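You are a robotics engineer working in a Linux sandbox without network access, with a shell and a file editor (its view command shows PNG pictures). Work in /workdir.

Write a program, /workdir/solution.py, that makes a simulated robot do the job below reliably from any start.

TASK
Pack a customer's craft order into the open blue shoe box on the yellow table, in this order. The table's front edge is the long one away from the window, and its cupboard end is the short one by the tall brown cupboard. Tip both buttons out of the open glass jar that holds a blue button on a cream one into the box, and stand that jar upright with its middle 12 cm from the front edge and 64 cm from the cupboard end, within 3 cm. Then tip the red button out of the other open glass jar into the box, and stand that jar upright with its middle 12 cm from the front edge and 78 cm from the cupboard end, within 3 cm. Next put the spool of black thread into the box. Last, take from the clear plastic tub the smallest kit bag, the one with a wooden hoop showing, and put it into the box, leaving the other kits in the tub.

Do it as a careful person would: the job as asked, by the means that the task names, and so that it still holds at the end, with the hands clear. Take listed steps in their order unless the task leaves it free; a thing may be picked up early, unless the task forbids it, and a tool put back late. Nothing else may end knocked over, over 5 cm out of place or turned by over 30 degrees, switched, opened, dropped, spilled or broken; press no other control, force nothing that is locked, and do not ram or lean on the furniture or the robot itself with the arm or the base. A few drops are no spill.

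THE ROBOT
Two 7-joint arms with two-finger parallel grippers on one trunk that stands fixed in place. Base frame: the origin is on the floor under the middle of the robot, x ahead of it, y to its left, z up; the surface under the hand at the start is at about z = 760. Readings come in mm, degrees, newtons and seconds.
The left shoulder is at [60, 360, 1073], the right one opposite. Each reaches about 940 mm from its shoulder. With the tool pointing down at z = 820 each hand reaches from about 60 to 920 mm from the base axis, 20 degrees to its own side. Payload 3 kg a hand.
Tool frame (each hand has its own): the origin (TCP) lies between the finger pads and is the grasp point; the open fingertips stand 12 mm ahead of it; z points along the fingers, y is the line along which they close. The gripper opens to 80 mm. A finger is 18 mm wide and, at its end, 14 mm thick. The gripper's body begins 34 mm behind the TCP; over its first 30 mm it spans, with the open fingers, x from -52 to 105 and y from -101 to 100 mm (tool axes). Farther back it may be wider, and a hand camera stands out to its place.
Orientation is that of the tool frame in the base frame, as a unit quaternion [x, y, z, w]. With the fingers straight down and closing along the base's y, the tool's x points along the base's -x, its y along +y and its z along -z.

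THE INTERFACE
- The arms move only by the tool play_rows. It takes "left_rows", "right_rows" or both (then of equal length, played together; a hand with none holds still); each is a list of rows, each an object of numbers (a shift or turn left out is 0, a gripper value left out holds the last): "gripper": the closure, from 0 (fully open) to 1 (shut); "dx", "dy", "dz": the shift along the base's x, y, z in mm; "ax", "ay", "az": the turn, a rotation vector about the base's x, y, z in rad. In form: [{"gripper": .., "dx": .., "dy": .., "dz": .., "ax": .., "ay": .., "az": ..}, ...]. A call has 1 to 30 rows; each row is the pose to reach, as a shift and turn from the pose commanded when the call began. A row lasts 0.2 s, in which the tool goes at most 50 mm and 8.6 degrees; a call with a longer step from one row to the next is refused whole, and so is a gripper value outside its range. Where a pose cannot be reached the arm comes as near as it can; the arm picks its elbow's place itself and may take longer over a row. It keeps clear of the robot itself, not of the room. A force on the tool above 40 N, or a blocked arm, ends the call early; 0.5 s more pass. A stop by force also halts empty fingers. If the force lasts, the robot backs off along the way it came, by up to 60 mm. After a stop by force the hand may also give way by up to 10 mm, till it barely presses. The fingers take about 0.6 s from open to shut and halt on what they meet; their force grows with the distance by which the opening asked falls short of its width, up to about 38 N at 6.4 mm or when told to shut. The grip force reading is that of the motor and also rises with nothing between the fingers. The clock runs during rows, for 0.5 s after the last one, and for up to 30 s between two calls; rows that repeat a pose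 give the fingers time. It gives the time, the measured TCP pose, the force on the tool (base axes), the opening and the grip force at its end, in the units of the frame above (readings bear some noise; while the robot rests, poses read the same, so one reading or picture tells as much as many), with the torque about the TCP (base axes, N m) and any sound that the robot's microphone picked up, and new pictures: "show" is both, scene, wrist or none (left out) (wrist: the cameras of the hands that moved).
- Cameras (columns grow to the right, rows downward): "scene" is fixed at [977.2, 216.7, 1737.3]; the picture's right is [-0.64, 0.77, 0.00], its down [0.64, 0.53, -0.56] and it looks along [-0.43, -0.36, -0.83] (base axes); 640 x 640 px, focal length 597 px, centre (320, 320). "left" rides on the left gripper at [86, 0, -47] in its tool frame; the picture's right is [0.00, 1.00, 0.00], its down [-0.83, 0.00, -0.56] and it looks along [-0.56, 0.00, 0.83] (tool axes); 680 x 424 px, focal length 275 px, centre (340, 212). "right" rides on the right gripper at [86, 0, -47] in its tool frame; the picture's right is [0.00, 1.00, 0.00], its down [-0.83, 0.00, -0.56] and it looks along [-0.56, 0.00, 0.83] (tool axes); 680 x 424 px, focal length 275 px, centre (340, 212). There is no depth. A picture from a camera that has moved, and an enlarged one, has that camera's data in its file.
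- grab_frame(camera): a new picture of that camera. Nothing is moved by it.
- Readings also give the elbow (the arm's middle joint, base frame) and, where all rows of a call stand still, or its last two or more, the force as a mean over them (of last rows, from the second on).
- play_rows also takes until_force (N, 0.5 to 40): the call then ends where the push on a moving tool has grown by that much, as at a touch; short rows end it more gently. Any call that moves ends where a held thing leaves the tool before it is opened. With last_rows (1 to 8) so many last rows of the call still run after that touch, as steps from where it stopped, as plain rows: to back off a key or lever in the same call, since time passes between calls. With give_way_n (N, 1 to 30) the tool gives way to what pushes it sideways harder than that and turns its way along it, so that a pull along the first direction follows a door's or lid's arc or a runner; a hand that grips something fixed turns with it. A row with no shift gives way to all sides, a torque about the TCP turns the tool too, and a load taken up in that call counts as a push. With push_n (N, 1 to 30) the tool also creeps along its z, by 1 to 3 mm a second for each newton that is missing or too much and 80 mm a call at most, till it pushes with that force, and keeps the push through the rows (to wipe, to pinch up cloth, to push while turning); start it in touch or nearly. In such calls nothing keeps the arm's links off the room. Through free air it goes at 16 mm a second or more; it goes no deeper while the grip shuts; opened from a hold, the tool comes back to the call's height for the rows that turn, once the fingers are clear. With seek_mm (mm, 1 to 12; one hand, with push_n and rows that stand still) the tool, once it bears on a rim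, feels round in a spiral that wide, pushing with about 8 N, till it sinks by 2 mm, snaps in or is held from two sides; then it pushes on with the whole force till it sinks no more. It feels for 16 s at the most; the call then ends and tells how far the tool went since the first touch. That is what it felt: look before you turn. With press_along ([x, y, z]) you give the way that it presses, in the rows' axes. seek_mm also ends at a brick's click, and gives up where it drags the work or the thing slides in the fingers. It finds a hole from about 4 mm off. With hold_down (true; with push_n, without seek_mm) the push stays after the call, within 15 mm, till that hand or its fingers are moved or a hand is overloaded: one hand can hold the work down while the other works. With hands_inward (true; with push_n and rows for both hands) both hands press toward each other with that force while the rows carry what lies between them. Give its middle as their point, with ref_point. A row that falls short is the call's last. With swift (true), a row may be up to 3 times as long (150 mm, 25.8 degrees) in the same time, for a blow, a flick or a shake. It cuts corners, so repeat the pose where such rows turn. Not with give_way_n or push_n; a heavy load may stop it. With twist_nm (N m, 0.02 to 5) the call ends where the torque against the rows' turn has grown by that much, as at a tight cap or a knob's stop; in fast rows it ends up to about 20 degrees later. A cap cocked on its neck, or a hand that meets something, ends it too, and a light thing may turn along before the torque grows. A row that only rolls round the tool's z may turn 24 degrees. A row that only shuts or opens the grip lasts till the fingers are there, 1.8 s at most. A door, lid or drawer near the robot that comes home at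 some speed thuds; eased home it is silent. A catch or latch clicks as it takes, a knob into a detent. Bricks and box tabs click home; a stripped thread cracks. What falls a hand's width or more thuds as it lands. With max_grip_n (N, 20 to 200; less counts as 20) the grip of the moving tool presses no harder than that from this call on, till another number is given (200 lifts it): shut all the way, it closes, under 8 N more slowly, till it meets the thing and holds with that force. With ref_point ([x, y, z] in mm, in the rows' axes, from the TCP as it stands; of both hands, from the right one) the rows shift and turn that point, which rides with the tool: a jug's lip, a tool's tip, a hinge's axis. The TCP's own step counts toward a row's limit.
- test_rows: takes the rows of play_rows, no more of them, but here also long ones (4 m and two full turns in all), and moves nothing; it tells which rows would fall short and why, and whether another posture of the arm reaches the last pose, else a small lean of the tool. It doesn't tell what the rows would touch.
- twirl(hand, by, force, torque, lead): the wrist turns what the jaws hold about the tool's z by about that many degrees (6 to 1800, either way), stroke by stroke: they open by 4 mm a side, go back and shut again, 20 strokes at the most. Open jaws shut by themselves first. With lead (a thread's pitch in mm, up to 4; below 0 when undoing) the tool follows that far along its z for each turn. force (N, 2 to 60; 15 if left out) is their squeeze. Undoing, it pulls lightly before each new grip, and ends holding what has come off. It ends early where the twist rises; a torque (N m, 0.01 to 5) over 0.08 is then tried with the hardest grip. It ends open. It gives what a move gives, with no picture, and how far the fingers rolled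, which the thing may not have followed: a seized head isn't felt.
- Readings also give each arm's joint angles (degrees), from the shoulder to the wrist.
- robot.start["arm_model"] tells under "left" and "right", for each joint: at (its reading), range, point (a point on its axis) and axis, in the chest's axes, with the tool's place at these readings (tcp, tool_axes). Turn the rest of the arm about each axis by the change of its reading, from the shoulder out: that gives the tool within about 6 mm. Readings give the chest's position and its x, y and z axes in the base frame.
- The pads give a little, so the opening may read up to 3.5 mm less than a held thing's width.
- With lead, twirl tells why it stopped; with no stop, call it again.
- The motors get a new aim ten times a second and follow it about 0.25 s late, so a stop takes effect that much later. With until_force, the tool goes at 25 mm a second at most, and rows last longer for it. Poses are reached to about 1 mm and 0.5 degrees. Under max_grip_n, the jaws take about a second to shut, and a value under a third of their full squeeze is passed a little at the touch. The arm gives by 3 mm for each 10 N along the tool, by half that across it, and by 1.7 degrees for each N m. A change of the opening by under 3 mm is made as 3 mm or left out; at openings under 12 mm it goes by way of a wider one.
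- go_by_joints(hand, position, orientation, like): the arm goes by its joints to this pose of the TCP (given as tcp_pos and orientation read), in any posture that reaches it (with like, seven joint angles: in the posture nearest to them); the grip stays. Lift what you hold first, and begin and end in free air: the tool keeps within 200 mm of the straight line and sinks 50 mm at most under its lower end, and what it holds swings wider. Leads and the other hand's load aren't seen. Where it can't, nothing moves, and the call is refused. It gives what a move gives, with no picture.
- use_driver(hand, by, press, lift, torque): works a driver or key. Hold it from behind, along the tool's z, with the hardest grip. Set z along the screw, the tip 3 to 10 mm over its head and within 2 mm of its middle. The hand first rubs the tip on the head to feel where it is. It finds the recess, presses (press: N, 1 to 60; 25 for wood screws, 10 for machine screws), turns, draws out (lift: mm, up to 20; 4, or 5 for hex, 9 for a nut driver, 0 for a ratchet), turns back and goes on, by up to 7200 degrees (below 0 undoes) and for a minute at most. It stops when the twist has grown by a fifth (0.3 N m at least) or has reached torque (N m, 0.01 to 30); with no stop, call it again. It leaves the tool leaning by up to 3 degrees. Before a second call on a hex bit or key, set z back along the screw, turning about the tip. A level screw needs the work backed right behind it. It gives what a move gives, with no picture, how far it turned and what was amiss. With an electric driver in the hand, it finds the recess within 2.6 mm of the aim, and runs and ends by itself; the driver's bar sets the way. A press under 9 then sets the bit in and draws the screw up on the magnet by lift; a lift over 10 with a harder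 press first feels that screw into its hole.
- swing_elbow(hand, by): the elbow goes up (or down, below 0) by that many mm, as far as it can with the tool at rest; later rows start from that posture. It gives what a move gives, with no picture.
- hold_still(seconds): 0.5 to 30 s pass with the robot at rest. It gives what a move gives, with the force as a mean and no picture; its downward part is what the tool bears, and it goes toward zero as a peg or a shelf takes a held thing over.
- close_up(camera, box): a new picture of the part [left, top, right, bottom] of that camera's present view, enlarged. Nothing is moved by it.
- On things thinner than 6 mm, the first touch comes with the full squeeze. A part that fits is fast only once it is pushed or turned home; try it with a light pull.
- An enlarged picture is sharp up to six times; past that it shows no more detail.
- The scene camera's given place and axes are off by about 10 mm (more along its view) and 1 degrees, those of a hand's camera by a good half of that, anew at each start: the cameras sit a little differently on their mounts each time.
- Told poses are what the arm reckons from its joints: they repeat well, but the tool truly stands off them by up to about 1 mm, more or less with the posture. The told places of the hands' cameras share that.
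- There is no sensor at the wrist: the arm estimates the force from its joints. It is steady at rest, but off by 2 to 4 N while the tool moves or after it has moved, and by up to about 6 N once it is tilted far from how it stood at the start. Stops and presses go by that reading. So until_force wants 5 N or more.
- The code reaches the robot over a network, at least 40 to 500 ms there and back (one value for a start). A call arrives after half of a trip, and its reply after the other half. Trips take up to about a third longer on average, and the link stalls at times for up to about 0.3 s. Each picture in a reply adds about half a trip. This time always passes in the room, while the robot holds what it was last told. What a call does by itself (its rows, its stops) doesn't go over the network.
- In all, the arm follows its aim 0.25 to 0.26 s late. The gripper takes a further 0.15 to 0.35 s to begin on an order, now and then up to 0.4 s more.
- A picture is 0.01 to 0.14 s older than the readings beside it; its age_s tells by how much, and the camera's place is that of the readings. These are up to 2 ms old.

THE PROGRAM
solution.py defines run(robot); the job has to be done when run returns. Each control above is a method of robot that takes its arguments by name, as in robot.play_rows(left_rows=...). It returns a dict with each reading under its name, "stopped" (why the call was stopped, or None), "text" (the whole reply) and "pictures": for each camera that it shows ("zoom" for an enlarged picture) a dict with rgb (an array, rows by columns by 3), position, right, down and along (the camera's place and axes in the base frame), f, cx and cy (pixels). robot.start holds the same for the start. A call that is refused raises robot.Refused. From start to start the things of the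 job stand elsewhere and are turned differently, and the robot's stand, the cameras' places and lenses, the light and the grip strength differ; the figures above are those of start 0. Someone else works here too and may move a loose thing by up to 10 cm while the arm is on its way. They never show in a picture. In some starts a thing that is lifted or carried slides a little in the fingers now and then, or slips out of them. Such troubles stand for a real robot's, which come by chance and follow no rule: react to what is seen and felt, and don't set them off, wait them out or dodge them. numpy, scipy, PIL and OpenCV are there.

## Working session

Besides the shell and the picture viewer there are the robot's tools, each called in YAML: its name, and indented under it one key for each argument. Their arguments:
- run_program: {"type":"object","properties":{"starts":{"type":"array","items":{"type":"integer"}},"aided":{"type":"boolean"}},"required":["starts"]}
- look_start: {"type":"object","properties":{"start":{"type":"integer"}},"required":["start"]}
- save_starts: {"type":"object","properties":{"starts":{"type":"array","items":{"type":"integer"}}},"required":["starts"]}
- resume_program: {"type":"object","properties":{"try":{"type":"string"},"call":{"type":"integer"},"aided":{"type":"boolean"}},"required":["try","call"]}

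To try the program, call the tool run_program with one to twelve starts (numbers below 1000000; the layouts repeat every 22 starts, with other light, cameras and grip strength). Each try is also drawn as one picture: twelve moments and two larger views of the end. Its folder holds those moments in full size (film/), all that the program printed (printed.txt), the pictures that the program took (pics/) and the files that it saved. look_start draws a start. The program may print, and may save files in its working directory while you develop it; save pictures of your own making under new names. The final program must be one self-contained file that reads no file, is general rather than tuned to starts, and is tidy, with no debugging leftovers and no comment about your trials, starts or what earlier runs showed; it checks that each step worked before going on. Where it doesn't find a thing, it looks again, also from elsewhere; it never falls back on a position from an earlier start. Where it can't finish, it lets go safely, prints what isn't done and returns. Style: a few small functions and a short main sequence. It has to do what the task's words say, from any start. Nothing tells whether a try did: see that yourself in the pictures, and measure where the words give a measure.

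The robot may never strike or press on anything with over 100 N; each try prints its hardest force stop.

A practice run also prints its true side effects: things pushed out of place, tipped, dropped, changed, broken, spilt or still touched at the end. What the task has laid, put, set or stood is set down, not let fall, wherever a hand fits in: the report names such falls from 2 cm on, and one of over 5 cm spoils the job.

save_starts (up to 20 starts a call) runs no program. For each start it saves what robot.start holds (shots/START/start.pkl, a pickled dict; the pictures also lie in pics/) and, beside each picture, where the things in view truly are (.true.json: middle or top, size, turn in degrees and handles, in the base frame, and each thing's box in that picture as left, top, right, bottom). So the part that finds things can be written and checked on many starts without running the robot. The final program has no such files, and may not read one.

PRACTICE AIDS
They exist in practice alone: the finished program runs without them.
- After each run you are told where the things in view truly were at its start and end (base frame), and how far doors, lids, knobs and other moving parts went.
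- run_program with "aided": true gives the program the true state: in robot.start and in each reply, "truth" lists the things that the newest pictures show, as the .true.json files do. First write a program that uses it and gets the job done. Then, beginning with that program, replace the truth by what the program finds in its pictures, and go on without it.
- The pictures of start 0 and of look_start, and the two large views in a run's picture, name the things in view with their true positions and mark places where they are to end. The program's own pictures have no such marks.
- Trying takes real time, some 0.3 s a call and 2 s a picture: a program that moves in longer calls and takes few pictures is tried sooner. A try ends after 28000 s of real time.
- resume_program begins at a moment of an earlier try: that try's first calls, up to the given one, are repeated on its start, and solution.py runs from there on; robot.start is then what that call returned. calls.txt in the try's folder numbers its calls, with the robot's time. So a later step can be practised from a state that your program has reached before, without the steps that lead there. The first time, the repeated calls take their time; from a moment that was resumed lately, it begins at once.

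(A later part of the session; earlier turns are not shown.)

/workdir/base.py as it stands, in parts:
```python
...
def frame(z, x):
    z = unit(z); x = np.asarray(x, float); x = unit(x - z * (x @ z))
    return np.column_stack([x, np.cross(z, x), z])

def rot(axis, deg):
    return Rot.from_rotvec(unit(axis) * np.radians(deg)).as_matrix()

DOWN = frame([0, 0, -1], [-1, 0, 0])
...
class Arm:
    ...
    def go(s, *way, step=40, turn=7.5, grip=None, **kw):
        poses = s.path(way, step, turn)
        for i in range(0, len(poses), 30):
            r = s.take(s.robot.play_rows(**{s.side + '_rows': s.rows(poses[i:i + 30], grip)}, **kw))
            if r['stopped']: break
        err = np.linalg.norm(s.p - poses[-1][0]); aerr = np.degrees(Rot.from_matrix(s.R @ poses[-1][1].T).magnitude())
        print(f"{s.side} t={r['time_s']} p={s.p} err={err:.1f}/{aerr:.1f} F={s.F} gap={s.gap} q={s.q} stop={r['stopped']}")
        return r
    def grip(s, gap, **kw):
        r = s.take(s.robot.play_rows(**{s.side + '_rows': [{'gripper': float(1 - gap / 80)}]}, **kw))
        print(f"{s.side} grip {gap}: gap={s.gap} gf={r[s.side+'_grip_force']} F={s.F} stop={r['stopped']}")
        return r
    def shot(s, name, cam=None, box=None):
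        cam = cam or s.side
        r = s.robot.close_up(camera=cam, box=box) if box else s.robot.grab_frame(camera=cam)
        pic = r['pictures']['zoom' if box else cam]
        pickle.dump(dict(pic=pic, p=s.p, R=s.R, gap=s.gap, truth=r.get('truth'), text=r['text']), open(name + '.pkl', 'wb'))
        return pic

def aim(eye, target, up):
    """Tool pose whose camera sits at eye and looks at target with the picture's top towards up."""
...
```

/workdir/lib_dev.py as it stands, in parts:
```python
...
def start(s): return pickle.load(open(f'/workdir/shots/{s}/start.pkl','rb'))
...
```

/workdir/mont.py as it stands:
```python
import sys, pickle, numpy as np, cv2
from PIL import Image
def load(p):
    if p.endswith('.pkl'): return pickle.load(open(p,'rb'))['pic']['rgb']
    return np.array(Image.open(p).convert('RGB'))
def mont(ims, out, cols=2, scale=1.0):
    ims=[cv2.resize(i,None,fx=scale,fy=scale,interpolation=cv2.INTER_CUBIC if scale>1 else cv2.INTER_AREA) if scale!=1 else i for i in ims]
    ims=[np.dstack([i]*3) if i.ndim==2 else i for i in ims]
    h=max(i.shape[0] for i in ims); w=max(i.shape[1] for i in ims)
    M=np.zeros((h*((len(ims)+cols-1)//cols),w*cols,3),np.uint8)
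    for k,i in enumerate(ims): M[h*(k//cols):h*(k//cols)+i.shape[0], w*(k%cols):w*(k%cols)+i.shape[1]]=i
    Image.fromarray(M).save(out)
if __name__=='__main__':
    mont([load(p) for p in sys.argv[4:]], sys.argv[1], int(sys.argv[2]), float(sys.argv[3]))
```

View /workdir/v/a.png

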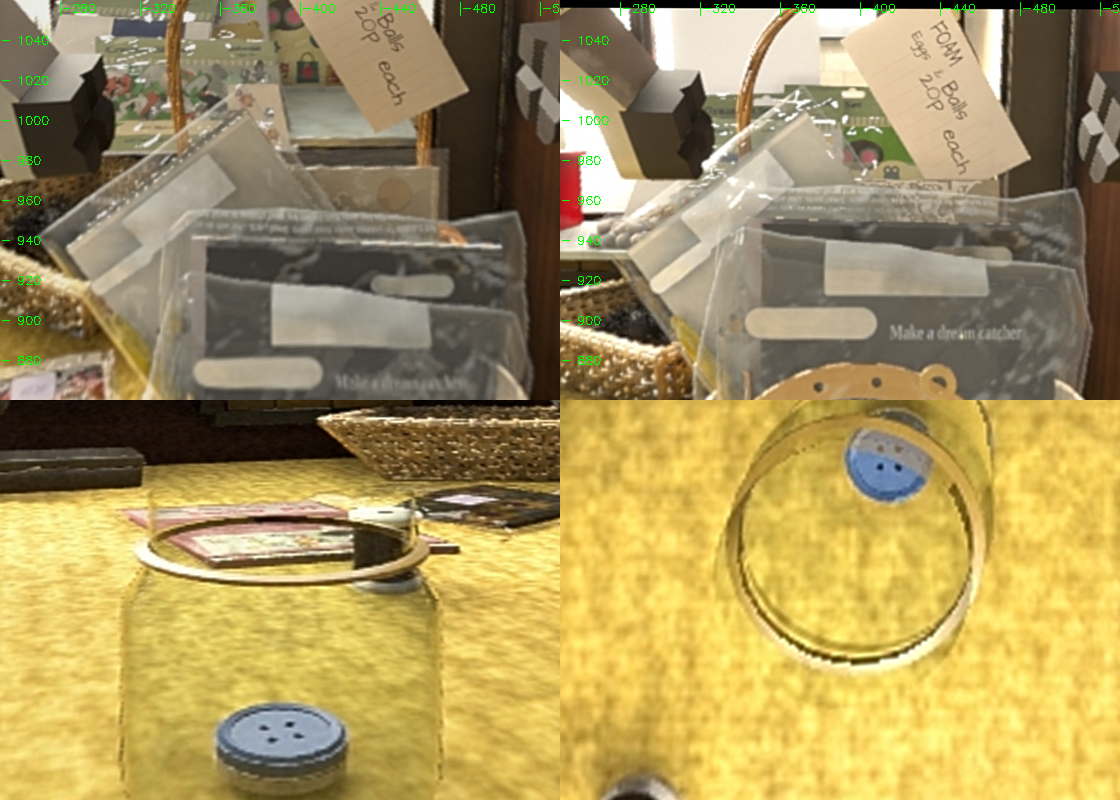

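```bash
cd /workdir
cat > e2.py <<'E'
def slant(az, tilt, under=True):
    u = np.array([np.cos(np.radians(az)), np.sin(np.radians(az)), 0])
    t = np.radians(tilt)
    z = u * np.sin(t) - np.array([0, 0, np.cos(t)])
    x = -u * np.cos(t) - np.array([0, 0, np.sin(t)])
    return frame(z, x if under else -x)
def tr(r, names=('jar', 'button')):
    print('    ', [(t['name'][-6:], t['centre'], t['tilt']) for t in r['truth'] if any(n in t['name'] for n in names) and 'centre' in t])
def run(robot):
    L, R = Arm(robot, 'left'), Arm(robot, 'right')
    R.go(([500, -420, 1200], DOWN))
    L.shot('l0')
    L.go(([600, 200, 1000], rot([0,0,1],60) @ DOWN)); L.shot('l1')
    G = slant(-25, 48); p = np.array([650, 120, 836.])
    L.go((p - 110 * G[:, 2], G)); L.shot('l2')
    L.go((p - 55 * G[:, 2], G)); L.shot('l3'); L.shot('l3z', box=[240, 60, 440, 260])
    L.go((p, G), step=10); L.shot('l4')
    L.grip(0); L.shot('l5'); L.shot('s5', cam='scene', box=[300, 380, 500, 580])
    r = L.go((p + [0, 0, 150], G), step=25, show='wrist'); tr(r)
    G = slant(-42, 48); p = np.array([560, -100, 990.])
    L.go((p, G))
    r = L.go((p, G @ rot([0,0,1], 90)), (p, G @ rot([0,0,1], 179.9)), turn=8, show='both'); tr(r)
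    for t in range(58, 120, 10):
        r = L.go((p, slant(-42, t, False)), turn=4, show='both'); print(t + 48, r['text'].split('\n')[-1]); tr(r)
    L.shot('l6'); L.shot('s6', cam='scene')
    G = slant(-42, 48)
    L.go((p, slant(-42, 48, False)), (p, G @ rot([0,0,1], 90)), (p, G))
    G = slant(-75, 48)
    L.go(([510, 100, 990], G), ([510, 100, 846], G))
    r = L.go(([510, 100, 830], G), step=5, until_force=6); print(r['text'])
    L.grip(80)
    L.go((L.p - 80 * G[:, 2], G), step=20)
E
cat base.py e2.py > solution.py
```

```text
(no output)
```

run_program:
  starts: [0]
  aided: true

```text
start 0: the program ran to its end; ended at 42 s after 31 calls; force stops 0; side effects: none; picture: runs/003_start0/film.png
truly, at the start (base frame, mm): tall jam jar middle [650.0, 120.0, 804.0], turned -90.0 degrees; shoe box middle [542.0, -140.0, 818.0], turned 83.0 degrees; coat button middle [650.0, 120.0, 771.0], turned -90.0 degrees; yellow table top [550.0, 320.0, 760.0], turned -90.0 degrees; tall jam jar middle [690.0, 250.0, 804.0], turned -90.0 degrees; coat button middle [690.0, 250.0, 766.0], turned -90.0 degrees; thread spool middle [771.0, 38.0, 781.0], turned -11.0 degrees; stock shoe box top [542.0, -140.0, 764.0], turned 83.0 degrees; dream catcher kit middle [759.0, -414.0, 860.0], turned -90.0 degrees
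truly, at the end (base frame, mm): tall jam jar middle [508.0, 103.0, 804.0], turned -138.0 degrees; shoe box middle [542.0, -140.0, 818.0], turned 83.0 degrees; coat button middle [503.0, 100.0, 766.0], turned 128.0 degrees; coat button middle [528.0, -76.0, 766.0], turned 18.0 degrees; yellow table top [550.0, 320.0, 760.0], turned -90.0 degrees; tall jam jar middle [690.0, 250.0, 804.0], turned -90.0 degrees; coat button middle [690.0, 250.0, 766.0], turned -90.0 degrees; thread spool middle [771.0, 38.0, 781.0], turned -11.0 degrees; stock shoe box top [542.0, -140.0, 764.0], turned 83.0 degrees; dream catcher kit middle [759.0, -414.0, 860.0], turned -90.0 degrees; weighing bowl middle [735.0, 430.0, 783.0], turned -90.0 degrees; pink sewing kit middle [877.0, 54.0, 764.0], turned -90.0 degrees; scratch art kit middle [783.0, -418.0, 867.0], turned -91.0 degrees; navy fabric pack middle [763.0, -168.0, 773.0], turned -85.0 degrees; colouring kit middle [813.0, -384.0, 891.0], turned -91.0 degrees; bead mug middle [870.0, 360.0, 807.0], turned -90.0 degrees
truly, parts that move: kitchen scale tare button slides from 0 (shut) to 2 (open) mm: -0 at the start, -0 to -0 on the way, -0 at the end
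, 0)]
left t=28.4 p=[560.4 -99.9 990.2] err=0.5/34.3 F=[-0.8 -2.1 -1.1] gap=55.2 q=[-34.1, 77.2, 81.9, 121.6, -163.5, 42.2, -87.9] stop=None
156 chest axes: [[1.0, 0.0, 0.0], [0.0, 1.0, 0.0], [0.0, 0.0, 1.0]]
     [('am jar', [583.0, -120.0, 1013.0], 121), ('button', [582.0, -117.0, 986.0], 164), ('button', [528.0, -76.0, 766.0], 0), ('am jar', [690.0, 250.0, 804.0], 0), ('button', [690.0, 250.0, 766.0], 0)]
left t=29.2 p=[560.4 -99.9 990.2] err=0.5/44.4 F=[-0.9 -2.  -1.2] gap=55.2 q=[-34.1, 77.2, 81.9, 121.6, -163.5, 42.2, -87.9] stop=None
166 chest axes: [[1.0, 0.0, 0.0], [0.0, 1.0, 0.0], [0.0, 0.0, 1.0]]
     [('am jar', [583.0, -120.0, 1013.0], 121), ('button', [582.0, -117.0, 986.0], 164), ('button', [528.0, -76.0, 766.0], 0), ('am jar', [690.0, 250.0, 804.0], 0), ('button', [690.0, 250.0, 766.0], 0)]
left t=35.8 p=[559.8 -99.8 990.8] err=0.8/0.4 F=[ 1.   0.2 -1.9] gap=55.2 q=[-32.3, 82.8, 89.8, 119.1, -122.8, 55.3, 58.2] stop=None
left t=38.4 p=[509.9  99.7 845. ] err=1.0/0.2 F=[ 0.2 -1.  -0.4] gap=55.2 q=[-63.9, 82.6, 65.6, 135.9, -98.1, 19.8, -5.6] stop=None
left t=39.5 p=[510.2  99.7 841.9] err=11.9/0.1 F=[-0.1 -1.   1.3] gap=55.2 q=[-63.7, 82.7, 65.2, 135.7, -98.5, 19.6, -5.4] stop=stopped in row 3 (left hand): the force on the tool changed by as much as was asked; the commanded pose now lies on the row's line, as far along as the tool got
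time_s: 39.5
left_tcp_pos: [510.2, 99.7, 841.9]
left_orientation: [0.555, 0.725, -0.248, 0.322]
left_contact_force: [-0.1, -1.0, 1.3]
left_torque: [0.41, -0.1, 0.04]
left_finger_gap: 55.2
left_grip_force: 37.4
left_joint angles: [-63.7, 82.7, 65.2, 135.7, -98.5, 19.6, -5.4]
left_elbow: [267.8, 611.8, 1078.9]
right_tcp_pos: [500.1, -420.1, 1199.7]
right_orientation: [0.0, 1.0, 0.001, -0.001]
right_contact_force: [0.9, 0.2, 0.2]
right_torque: [-0.19, 0.27, -0.03]
right_finger_gap: 80.0
right_grip_force: 0.1
right_joint angles: [3.9, -21.4, -9.8, 121.8, -3.6, 79.4, -4.6]
right_elbow: [22.0, -377.0, 1397.1]
left joints allow a turn about the tool's z of: [200.0, -120.0]
chest position: [-0.1, 0.1, 1073.1]
chest axes: [[1.0, 0.0, 0.0], [0.0, 1.0, 0.0], [0.0, 0.0, 1.0]]
stopped in row 3 (left hand): the force on the tool changed by as much as was asked; the commanded pose now lies on the row's line, as far along as the tool got
left grip 80: gap=80.0 gf=0.1 F=[-0.5 -0.8  1.7] stop=None
left t=42.2 p=[495.  157.5 895.4] err=0.4/0.2 F=[ 0.2 -1.3  1.1] gap=80.0 q=[-77.8, 77.1, 71.9, 146.1, -83.2, 22.2, -18.4] stop=None
```

```bash
cd /workdir; D=runs/003_start0; head -42 $D/printed.txt | cut -c1-260; python3 mont.py v/a.png 3 0.9 $D/{l2,l3,l3z,l4,l5,s5,l6,s6}.pkl
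```

```text
right t=2.0 p=[ 500.2 -419.6 1199.3] err=0.8/0.3 F=[ 0.7 -2.   0.6] gap=80.0 q=[3.9, -21.4, -9.9, 121.8, -3.5, 79.4, -4.7] stop=None
left t=4.2 p=[600.3 199.4 999.5] err=0.8/0.2 F=[0.8 0.5 0.9] gap=80.0 q=[3.8, 7.4, 13.0, 120.5, -1.9, 52.3, 78.0] stop=None
left t=8.2 p=[575.5 155.4 910.1] err=1.1/0.3 F=[-0.8 -0.3  0.2] gap=80.0 q=[-50.0, 32.4, 64.8, 132.1, -145.7, 17.2, 115.9] stop=None
left t=9.2 p=[612.6 136.7 872.4] err=0.8/0.3 F=[-0.6 -1.4 -0.7] gap=80.0 q=[-46.6, 49.0, 62.4, 125.5, -142.1, 24.4, 101.1] stop=None
left t=11.1 p=[650.3 120.4 836.2] err=0.5/0.3 F=[ 0.2 -0.6  0.4] gap=80.0 q=[-41.2, 59.3, 59.2, 116.9, -142.7, 27.1, 94.9] stop=None
left grip 0: gap=58.8 gf=36.2 F=[ 1.5 -0.8  3.8] stop=None
left t=14.9 p=[649.2 119.5 984.8] err=1.5/0.5 F=[ 0.1 -0.2 -0.9] gap=55.2 q=[-48.0, 37.5, 67.6, 121.5, -113.9, 17.2, 82.6] stop=None
     [('am jar', [646.0, 121.0, 948.0], 1), ('button', [647.0, 122.0, 915.0], 1), ('button', [647.0, 122.0, 910.0], 1), ('am jar', [690.0, 250.0, 804.0], 0), ('button', [690.0, 250.0, 766.0], 0)]
left t=16.7 p=[560.4 -98.7 990.6] err=1.5/0.3 F=[-0.6 -0.7 -1.3] gap=55.2 q=[-22.9, 43.9, 67.3, 114.8, -108.8, 23.8, 76.4] stop=None
left t=22.1 p=[ 560.  -100.3  988.9] err=1.1/0.1 F=[-0.2 -0.3 -1.2] gap=55.2 q=[-1.9, 28.1, 40.5, 111.8, -105.0, 7.1, -92.5] stop=None
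     [('am jar', [588.0, -124.0, 997.0], 96), ('button', [614.0, -147.0, 985.0], 96), ('button', [618.0, -149.0, 985.0], 96), ('am jar', [690.0, 250.0, 804.0], 0), ('button', [690.0, 250.0, 766.0], 0)]
left t=23.3 p=[ 560.2 -100.3  991. ] err=1.1/0.3 F=[ 0.1 -0.1 -0.7] gap=55.2 q=[-10.6, 32.2, 52.8, 111.5, -139.9, 14.9, -63.2] stop=None
106 chest axes: [[1.0, 0.0, 0.0], [0.0, 1.0, 0.0001], [0.0, -0.0001, 1.0]]
     [('am jar', [586.0, -123.0, 1005.0], 106), ('button', [581.0, -117.0, 979.0], 177), ('button', [559.0, -98.0, 976.0], 154), ('am jar', [690.0, 250.0, 804.0], 0), ('button', [690.0, 250.0, 766.0], 0)]
left t=24.5 p=[ 559.1 -100.7  989.3] err=1.3/0.3 F=[-0.4 -1.1 -0.8] gap=55.2 q=[-17.1, 36.3, 61.5, 116.0, -159.9, 26.3, -48.4] stop=None
116 heard: thud
     [('am jar', [583.0, -122.0, 1009.0], 116), ('button', [581.0, -119.0, 982.0], 169), ('button', [528.0, -76.0, 766.0], 0), ('am jar', [690.0, 250.0, 804.0], 0), ('button', [690.0, 250.0, 766.0], 0)]
left t=25.8 p=[560.1 -99.4 990.5] err=0.8/4.6 F=[-1.1 -1.7 -1.5] gap=55.2 q=[-31.2, 62.9, 77.7, 120.5, -163.6, 38.4, -73.3] stop=None
126 chest axes: [[1.0, 0.0001, 0.0], [-0.0001, 1.0, 0.0001], [0.0, -0.0001, 1.0]]
     [('am jar', [583.0, -119.0, 1013.0], 121), ('button', [582.0, -117.0, 986.0], 164), ('button', [528.0, -76.0, 766.0], 0), ('am jar', [690.0, 250.0, 804.0], 0), ('button', [690.0, 250.0, 766.0], 0)]
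left t=26.8 p=[560.6 -99.6 990.1] err=0.7/14.3 F=[-0.6 -1.7 -1.3] gap=55.2 q=[-34.1, 77.3, 81.9, 121.6, -163.6, 42.3, -88.0] stop=None
136 chest axes: [[1.0, 0.0001, -0.0001], [-0.0001, 1.0, -0.0001], [0.0001, 0.0001, 1.0]]
     [('am jar', [583.0, -119.0, 1013.0], 121), ('button', [582.0, -117.0, 986.0], 164), ('button', [528.0, -76.0, 766.0], 0), ('am jar', [690.0, 250.0, 804.0], 0), ('button', [690.0, 250.0, 766.0], 0)]
left t=27.6 p=[560.4 -99.9 990.2] err=0.5/24.4 F=[-0.8 -2.1 -1. ] gap=55.2 q=[-34.1, 77.2, 81.9, 121.6, -163.5, 42.2, -87.9] stop=None
146 chest axes: [[1.0, 0.0, 0.0], [0.0, 1.0, 0.0], [0.0, 0.0, 1.0]]
     [('am jar', [583.0, -120.0, 1013.0], 121), ('button', [582.0, -117.0, 986.0], 164), ('button', [528.0, -76.0, 766.0], 0), ('am jar', [690.0, 250.0, 804.0], 0), ('button', [690.0, 250.0, 766.0], 0)]
left t=28.4 p=[560.4 -99.9 990.2] err=0.5/34.3 F=[-0.8 -2.1 -1.1] gap=55.2 q=[-34.1, 77.2, 81.9, 121.6, -163.5, 42.2, -87.9] stop=None
156 chest axes: [[1.0, 0.0, 0.0], [0.0, 1.0, 0.0], [0.0, 0.0, 1.0]]
     [('am jar', [583.0, -120.0, 1013.0], 121), ('button', [582.0, -117.0, 986.0], 164), ('button', [528.0, -76.0, 766.0], 0), ('am jar', [690.0, 250.0, 804.0], 0), ('button', [690.0, 250.0, 766.0], 0)]
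left t=29.2 p=[560.4 -99.9 990.2] err=0.5/44.4 F=[-0.9 -2.  -1.2] gap=55.2 q=[-34.1, 77.2, 81.9, 121.6, -163.5, 42.2, -87.9] stop=None
166 chest axes: [[1.0, 0.0, 0.0], [0.0, 1.0, 0.0], [0.0, 0.0, 1.0]]
     [('am jar', [583.0, -120.0, 1013.0], 121), ('button', [582.0, -117.0, 986.0], 164), ('button', [528.0, -76.0, 766.0], 0), ('am jar', [690.0, 250.0, 804.0], 0), ('button', [690.0, 250.0, 766.0], 0)]
left t=35.8 p=[559.8 -99.8 990.8] err=0.8/0.4 F=[ 1.   0.2 -1.9] gap=55.2 q=[-32.3, 82.8, 89.8, 119.1, -122.8, 55.3, 58.2] stop=None
left t=38.4 p=[509.9  99.7 845. ] err=1.0/0.2 F=[ 0.2 -1.  -0.4] gap=55.2 q=[-63.9, 82.6, 65.6, 135.9, -98.1, 19.8, -5.6] stop=None
left t=39.5 p=[510.2  99.7 841.9] err=11.9/0.1 F=[-0.1 -1.   1.3] gap=55.2 q=[-63.7, 82.7, 65.2, 135.7, -98.5, 19.6, -5.4] stop=stopped in row 3 (left hand): the force on the tool changed by as much as was asked; the commanded pose now lies on the row's line, 
time_s: 39.5
left_tcp_pos: [510.2, 99.7, 841.9]
left_orientation: [0.555, 0.725, -0.248, 0.322]
left_contact_force: [-0.1, -1.0, 1.3]
left_torque: [0.41, -0.1, 0.04]
left_finger_gap: 55.2
left_grip_force: 37.4
```

View /workdir/v/a.png

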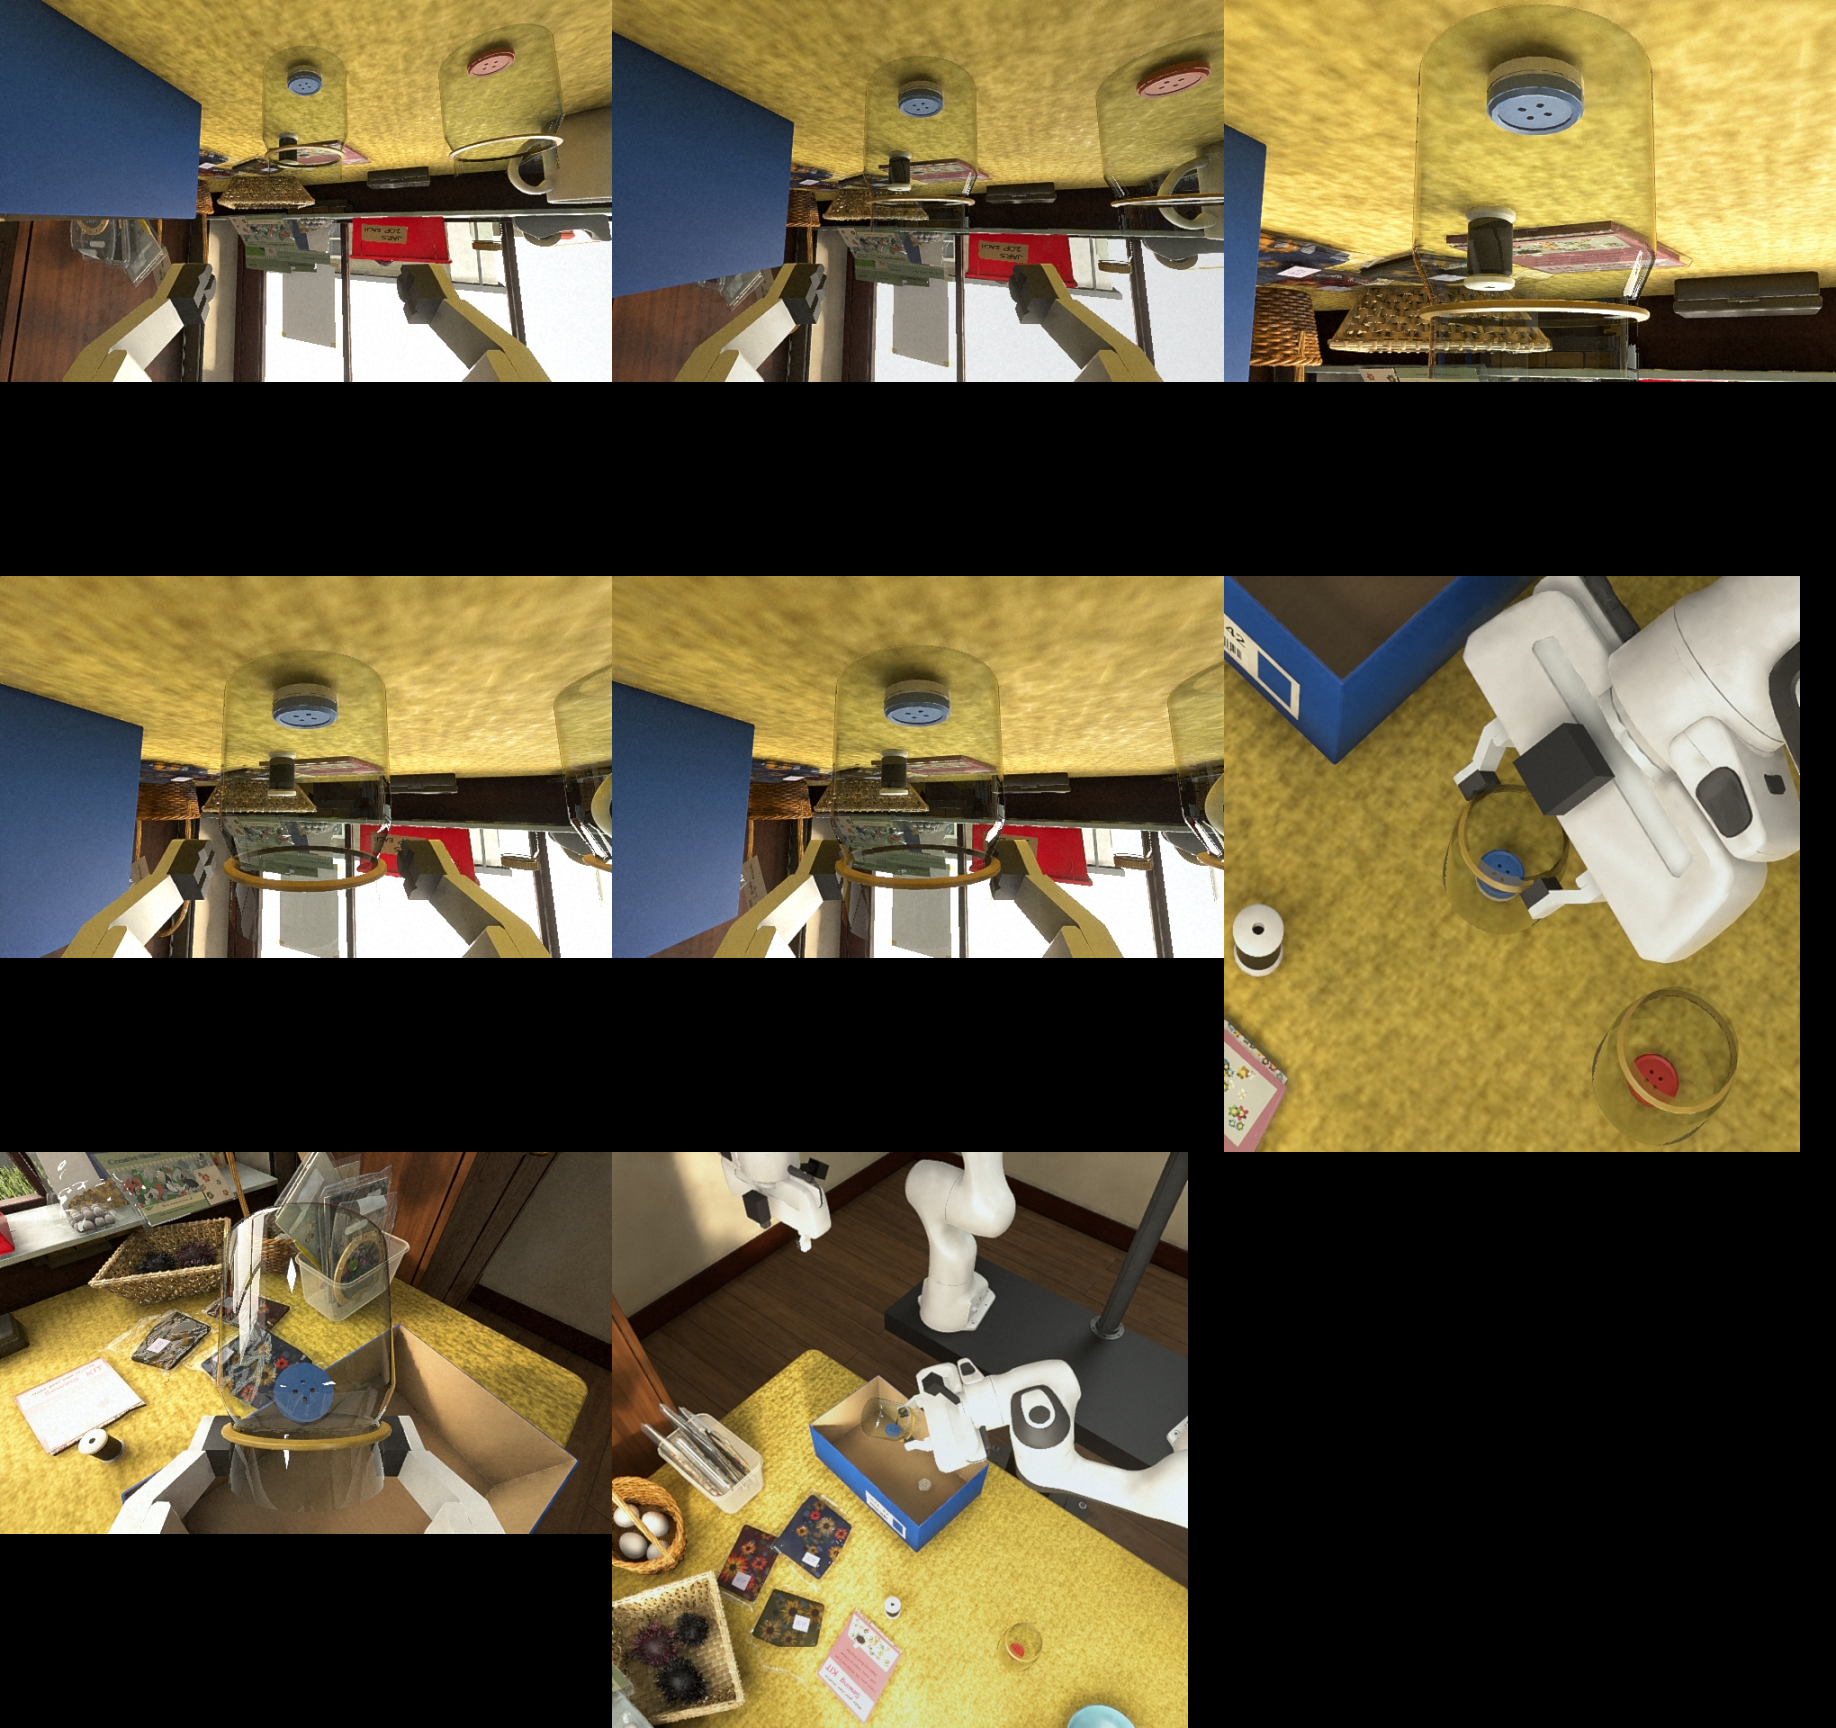

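```bash
cd /workdir
python3 - <<'E'
s=open('/workdir/e2.py').read()
open('/workdir/base.py','a').write(s[:s.index('def run')])
E
cat > e3.py <<'E'
def run(robot):
    L, R = Arm(robot, 'left'), Arm(robot, 'right')
    K = ('kit', 'tub')
    def hand(a): return rot([0, 1, 0], -a) @ rot([0, 0, 1], -90) @ DOWN
    def tcp(tip, G, gap):
        far = G[:, 1] * np.sign(G[0, 1])
        return np.array(tip) - 12 * G[:, 2] - far * gap / 2
    G = hand(15)
    R.go((tcp([775, -425, 1010], G, 24), G), grip=1 - 24 / 80); R.shot('r1')
    R.go((tcp([775, -425, 950], G, 24), G), step=10, until_force=8); R.shot('r2')
    r = R.go((tcp([774, -425, 932], G, 24), G), step=5, until_force=8, show='wrist'); tr(r, K); R.shot('r3')
    G = hand(8)
    r = R.go((tcp([755, -425, 932], G, 24), G), step=5, until_force=8, show='wrist'); tr(r, K); R.shot('r4')
    G = hand(3)
    r = R.go((tcp([746, -425, 930], G, 24), G), step=5, until_force=8, show='wrist'); tr(r, K); R.shot('r5')
    tr(R.grip(0, show='wrist'), K); R.shot('r6')
    r = R.go((R.p - 60 * G[:, 2], G), step=10, show='wrist'); tr(r, K)
    r = R.go((R.p - 100 * G[:, 2], G), step=20, show='both'); tr(r, K); R.shot('r7')
    G = rot([0, 0, 1], -7) @ DOWN
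    c = np.array([542, -140, 0.]); along = G[:, 1]; across = -G[:, 0]
    p = c - 120 * along + 11 * across
    R.go((p + [0, 0, 1100], G)); r = R.go((p + [0, 0, 1080], G), show='both'); tr(r, K); R.shot('r8'); R.shot('s8', cam='scene')
E
cat base.py e3.py > solution.py
```

```text
(no output)
```

run_program:
  starts: [0]
  aided: true

```text
start 0: the program crashed; ended at 8 s after 5 calls; force stops 0; side effects: kit dream catcher is still touched; picture: runs/004_start0/film.png
truly, at the start (base frame, mm): tall jam jar middle [650.0, 120.0, 804.0], turned -90.0 degrees; shoe box middle [542.0, -140.0, 818.0], turned 83.0 degrees; coat button middle [650.0, 120.0, 771.0], turned -90.0 degrees; yellow table top [550.0, 320.0, 760.0], turned -90.0 degrees; tall jam jar middle [690.0, 250.0, 804.0], turned -90.0 degrees; coat button middle [690.0, 250.0, 766.0], turned -90.0 degrees; thread spool middle [771.0, 38.0, 781.0], turned -11.0 degrees; stock shoe box top [542.0, -140.0, 764.0], turned 83.0 degrees; dream catcher kit middle [759.0, -414.0, 860.0], turned -90.0 degrees
truly, at the end (base frame, mm): tall jam jar middle [650.0, 120.0, 804.0], turned -90.0 degrees; shoe box middle [542.0, -140.0, 818.0], turned 83.0 degrees; coat button middle [650.0, 120.0, 771.0], turned -90.0 degrees; yellow table top [550.0, 320.0, 760.0], turned -90.0 degrees; tall jam jar middle [690.0, 250.0, 804.0], turned -90.0 degrees; coat button middle [690.0, 250.0, 766.0], turned -90.0 degrees; thread spool middle [771.0, 38.0, 781.0], turned -11.0 degrees; stock shoe box top [542.0, -140.0, 764.0], turned 83.0 degrees; dream catcher kit middle [749.0, -410.0, 856.0]; scratch art kit middle [786.0, -417.0, 866.0]; colouring kit middle [813.0, -383.0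, 891.0], turned -91.0 degrees; lolly stick kit middle [829.0, -420.0, 871.0], turned -89.0 degrees; clear plastic tub middle [783.0, -417.0, 809.0], turned -90.0 degrees; handled wicker basket middle [965.0, -415.0, 935.0], turned -90.0 degrees; foam egg middle [938.0, -425.0, 784.0], turned -90.0 degrees; foam ball middle [963.0, -479.0, 787.0], turned -90.0 degrees
right t=3.1 p=[ 760.2 -425.1 1018.4] err=0.2/0.3 F=[ 1.1 -0.7  0.1] gap=23.5 q=[3.2, 22.9, -9.9, 99.9, 8.0, 43.0, 79.6] stop=None
right t=6.2 p=[ 760.5 -424.8  959. ] err=0.6/0.4 F=[ 0.3 -1.3 -0.4] gap=23.5 q=[3.1, 27.2, -9.3, 102.7, 9.0, 35.5, 78.5] stop=None
right t=7.6 p=[ 759.9 -425.1  939.7] err=1.0/0.2 F=[ 0.5 -2.3  1.1] gap=23.8 q=[2.6, 28.8, -8.8, 103.1, 9.9, 33.9, 77.8] stop=None
Traceback (most recent call last):
  File "solution.py", line 89, in run
    r = R.go((tcp([774, -425, 932], G, 24), G), step=5, until_force=8, show='wrist'); tr(r, K); R.shot('r3')
                                                                                      ~~^^^^^^
  File "solution.py", line 78, in tr
    print('    ', [(t['name'][-6:], t['centre'], t['tilt']) for t in r['truth'] if any(n in t['name'] for n in names) and 'centre' in t])
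                                                 ~^^^^^^^^
KeyError: 'tilt'
```

```bash
cd /workdir; D=runs/004_start0; ls $D/pics; python3 -c "
import json,glob
for f in sorted(glob.glob('$D/pics/*true*'))[-1:]: print(open(f).read())"; python3 mont.py v/a.png 2 1.2 $D/r2.pkl $(ls $D/pics/*right.png | tail -1)
```

```text
000_left.json
000_left.png
000_right.json
000_right.png
000_scene.json
000_scene.png
002_right.json
002_right.png
005_right.json
005_right.png
006_right.json
006_right.png
```

View /workdir/v/a.png

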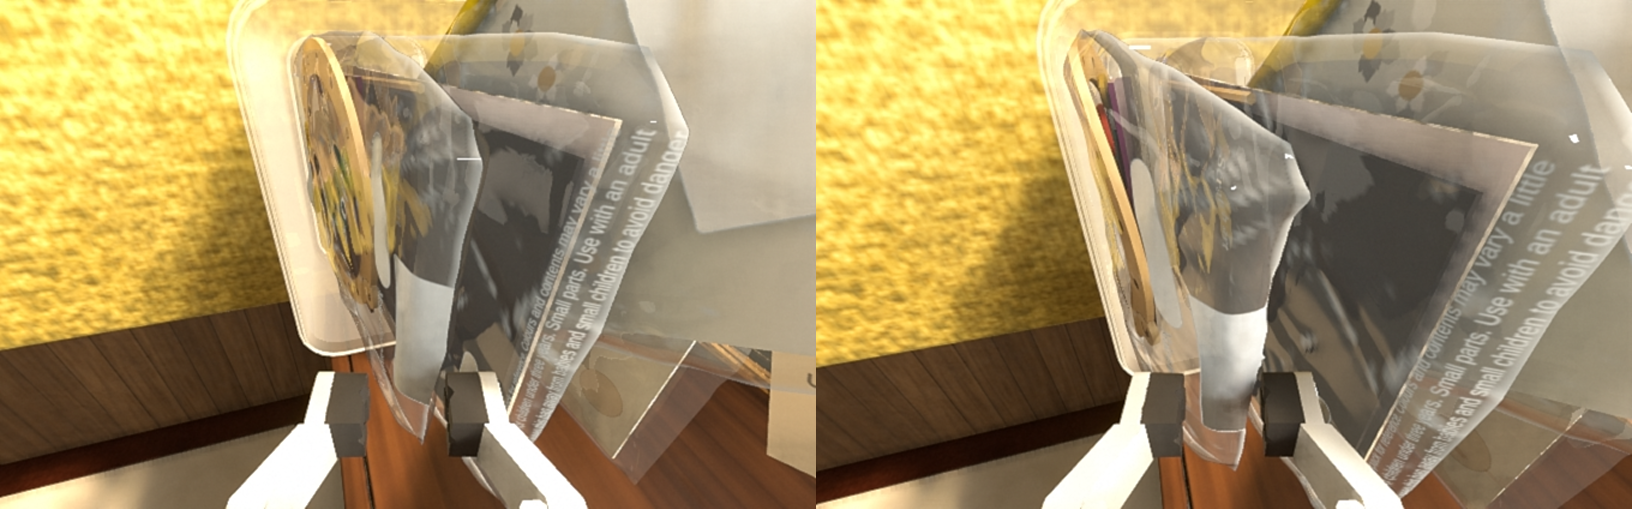

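```bash
cd /workdir; python3 - <<'E'
s=open('base.py').read()
s=s.replace("(t['name'][-6:], t['centre'], t['tilt'])","(t['name'][:6], t['centre'], t.get('tilt', t.get('size')))")
open('base.py','w').write(s)
s=open('e3.py').read().split('\n')
s=[l for l in s if not ("'r1'" in l or "'r2'" in l or "'r3'" in l)]
s.insert(2,"    print(robot.start['truth'][-6:])")
open('e3.py','w').write('\n'.join(s))
E
cat base.py e3.py > solution.py; cat runs/004_start0/calls.txt
```

```text
1 3.1 s play_rows
2 3.2 s grab_frame
3 6.2 s play_rows
4 6.2 s grab_frame
5 7.6 s play_rows
```

resume_program:
  try: "004_start0"
  call: 5
  aided: true

```text
start 0: the program ran to its end; ended at 18 s after 13 calls; force stops 0; side effects: none; picture: runs/005_start0/film.png
truly, at the start (base frame, mm): tall jam jar middle [650.0, 120.0, 804.0], turned -90.0 degrees; shoe box middle [542.0, -140.0, 818.0], turned 83.0 degrees; coat button middle [650.0, 120.0, 771.0], turned -90.0 degrees; yellow table top [550.0, 320.0, 760.0], turned -90.0 degrees; tall jam jar middle [690.0, 250.0, 804.0], turned -90.0 degrees; coat button middle [690.0, 250.0, 766.0], turned -90.0 degrees; thread spool middle [771.0, 38.0, 781.0], turned -11.0 degrees; stock shoe box top [542.0, -140.0, 764.0], turned 83.0 degrees; dream catcher kit middle [759.0, -414.0, 860.0], turned -90.0 degrees
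truly, at the end (base frame, mm): tall jam jar middle [650.0, 120.0, 804.0], turned -90.0 degrees; shoe box middle [542.0, -140.0, 818.0], turned 83.0 degrees; coat button middle [650.0, 120.0, 771.0], turned -90.0 degrees; yellow table top [550.0, 320.0, 760.0], turned -90.0 degrees; tall jam jar middle [690.0, 250.0, 804.0], turned -90.0 degrees; coat button middle [690.0, 250.0, 766.0], turned -90.0 degrees; thread spool middle [771.0, 38.0, 781.0], turned -11.0 degrees; stock shoe box top [542.0, -140.0, 764.0], turned 83.0 degrees; dream catcher kit middle [736.0, -409.0, 859.0]; colouring kit middle [813.0, -383.0, 891.0], turned -91.0 degrees; scratch art kit middle [786.0, -417.0, 866.0]; navy fabric pack middle [763.0, -168.0, 773.0], turned -85.0 degrees; lolly stick kit middle [829.0, -420.0, 871.0], turned -89.0 degrees; clear plastic tub middle [783.0, -417.0, 809.0], turned -90.0 degrees
: [760.0, 1110.0]}, {'name': 'foam egg', 'centre': [938.0, -425.0, 784.0], 'size': [58.0, 39.0, 39.0], 'yaw': -90.0, 'tilt': 1, 'foot_top_z': [764.0, 805.0]}, {'name': 'foam ball', 'centre': [963.0, -479.0, 787.0], 'size': [45.0, 45.0, 45.0], 'yaw': -90.0, 'tilt': 0, 'foot_top_z': [765.0, 810.0]}]
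right t=9.0 p=[ 740.8 -425.3  942.6] err=0.8/0.2 F=[ 1.1 -0.2  0.8] gap=23.8 q=[3.5, 27.8, -10.1, 101.9, 7.7, 42.7, 79.6] stop=None
     [('dream ', [743.0, -410.0, 856.0], None), ('scratc', [786.0, -417.0, 866.0], None), ('colour', [813.0, -383.0, 891.0], 15), ('lolly ', [829.0, -420.0, 871.0], 8), ('clear ', [783.0, -417.0, 809.0], 0)]
right t=10.1 p=[ 733.3 -424.6  942. ] err=0.8/0.1 F=[ 2.4  0.5 -0.1] gap=23.8 q=[3.5, 28.7, -10.4, 99.0, 7.0, 49.9, 80.2] stop=None
     [('dream ', [740.0, -409.0, 855.0], None), ('scratc', [786.0, -417.0, 866.0], None), ('colour', [813.0, -383.0, 891.0], 15), ('lolly ', [829.0, -420.0, 871.0], 8), ('clear ', [783.0, -417.0, 809.0], 0)]
right grip 0: gap=0.5 gf=39.0 F=[ 2.7 -0.1  0.2] stop=None
     [('dream ', [739.0, -409.0, 853.0], None), ('scratc', [786.0, -417.0, 866.0], None), ('colour', [813.0, -383.0, 891.0], 15), ('lolly ', [829.0, -420.0, 871.0], 8), ('clear ', [783.0, -417.0, 809.0], 0)]
right t=12.7 p=[ 732.3 -424.2  977.3] err=25.0/0.3 F=[ 1.2 -1.8  0.2] gap=0.0 q=[3.8, 26.0, -10.8, 97.8, 6.4, 53.8, 80.6] stop=stopped in row 5 (right hand): the held thing left the tool; the commanded pose is now the measured one
     [('dream ', [736.0, -409.0, 859.0], None), ('scratc', [786.0, -417.0, 866.0], None), ('colour', [813.0, -383.0, 891.0], 15), ('lolly ', [829.0, -420.0, 871.0], 8), ('clear ', [783.0, -417.0, 809.0], 0)]
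right t=14.2 p=[ 727.1 -424.7 1076.8] err=0.6/0.2 F=[-0.7 -1.   2.2] gap=0.0 q=[4.2, 20.1, -11.6, 91.7, 4.9, 65.8, 81.6] stop=None
     [('dream ', [736.0, -409.0, 859.0], None), ('colour', [813.0, -383.0, 891.0], 15), ('scratc', [786.0, -417.0, 866.0], None), ('lolly ', [829.0, -420.0, 871.0], 8), ('clear ', [783.0, -417.0, 809.0], 0)]
right t=17.4 p=[ 538.  -260.3 1100.2] err=0.4/0.4 F=[ 2.1 -0.9  1.2] gap=0.0 q=[13.0, -11.5, -1.1, 127.3, -0.2, 63.9, 18.6] stop=None
right t=18.2 p=[ 538.1 -260.  1080.7] err=0.9/0.3 F=[ 0.8  1.8 -0.5] gap=0.0 q=[12.9, -10.3, -1.0, 128.9, -0.3, 61.6, 19.2] stop=None
     [('dream ', [736.0, -409.0, 859.0], None), ('colour', [813.0, -383.0, 891.0], 15), ('scratc', [786.0, -417.0, 866.0], None), ('lolly ', [829.0, -420.0, 871.0], 8), ('clear ', [783.0, -417.0, 809.0], 0)]
```

```bash
cd /workdir; D=runs/005_start0; ls $D/pics | grep png | tr '\n' ' '; python3 mont.py v/a.png 2 1 $D/{r4,r5,r6}.pkl $D/pics/010_right.png
```

```text
006_right.png 007_right.png 008_right.png 009_right.png 010_right.png 011_right.png 013_right.png 014_right.png 015_right.png 015_scene.png 016_right.png 018_right.png 018_scene.png 019_right.png 020_scene.png 
```

View /workdir/v/a.png

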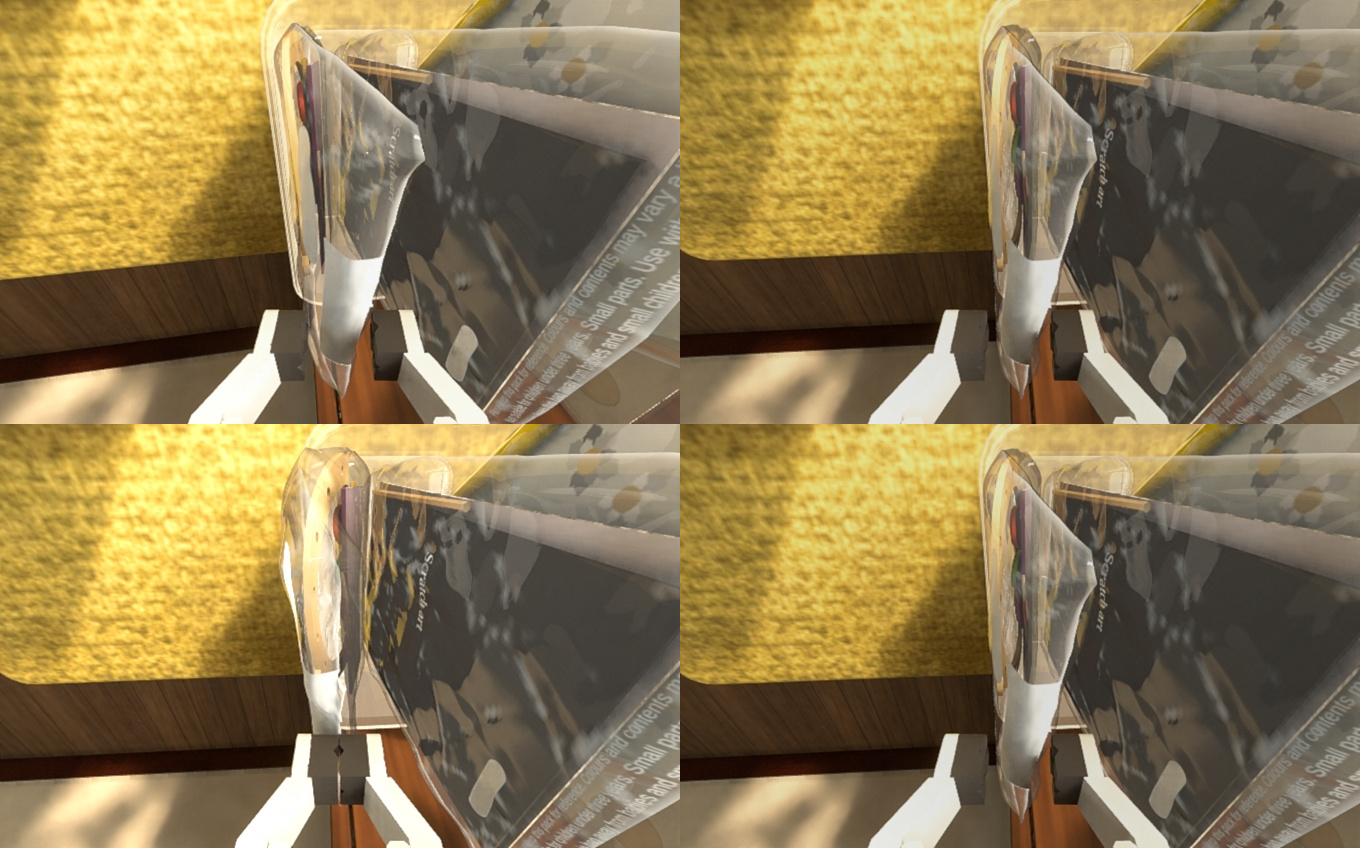

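```bash
cd /workdir
cat > e3.py <<'E'
def run(robot):
    L, R = Arm(robot, 'left'), Arm(robot, 'right')
    K = ('kit', 'tub')
    def hand(a): return rot([0, 1, 0], -a) @ rot([0, 0, 1], -90) @ DOWN
    def tcp(tip, G, gap):
        far = G[:, 1] * np.sign(G[0, 1])
        return np.array(tip) - 12 * G[:, 2] - far * gap / 2
    G = hand(22)
    R.go((tcp([775, -420, 955], G, 30), G), grip=1 - 30 / 80)
    r = R.go((tcp([773, -420, 930], G, 30), G), (tcp([762, -420, 918], G, 30), G), step=5, show='wrist'); tr(r, K)
    r = R.go((tcp([754, -420, 903], G, 30), G), step=5, until_force=8, show='wrist'); tr(r, K)
    tr(R.grip(0, show='wrist'), K)
    r = R.go((R.p + [0, 0, 50], hand(10)), step=10, show='wrist'); tr(r, K)
    r = R.go((R.p + [0, 0, 100], hand(0)), step=20, show='wrist'); tr(r, K)
    G = rot([0, 0, 1], -7) @ DOWN
    c = np.array([542, -140, 0.]); along = G[:, 1]; across = -G[:, 0]
    p = c - 120 * along + 11 * across
    r = R.go((p + [0, 0, 1080], G), show='both'); tr(r, K)
    L.go(aim([500, 60, 1060], p + [0, 0, 950], [0, 0, -1])); L.shot('l1')
E
cat base.py e3.py > solution.py
```

```text
(no output)
```

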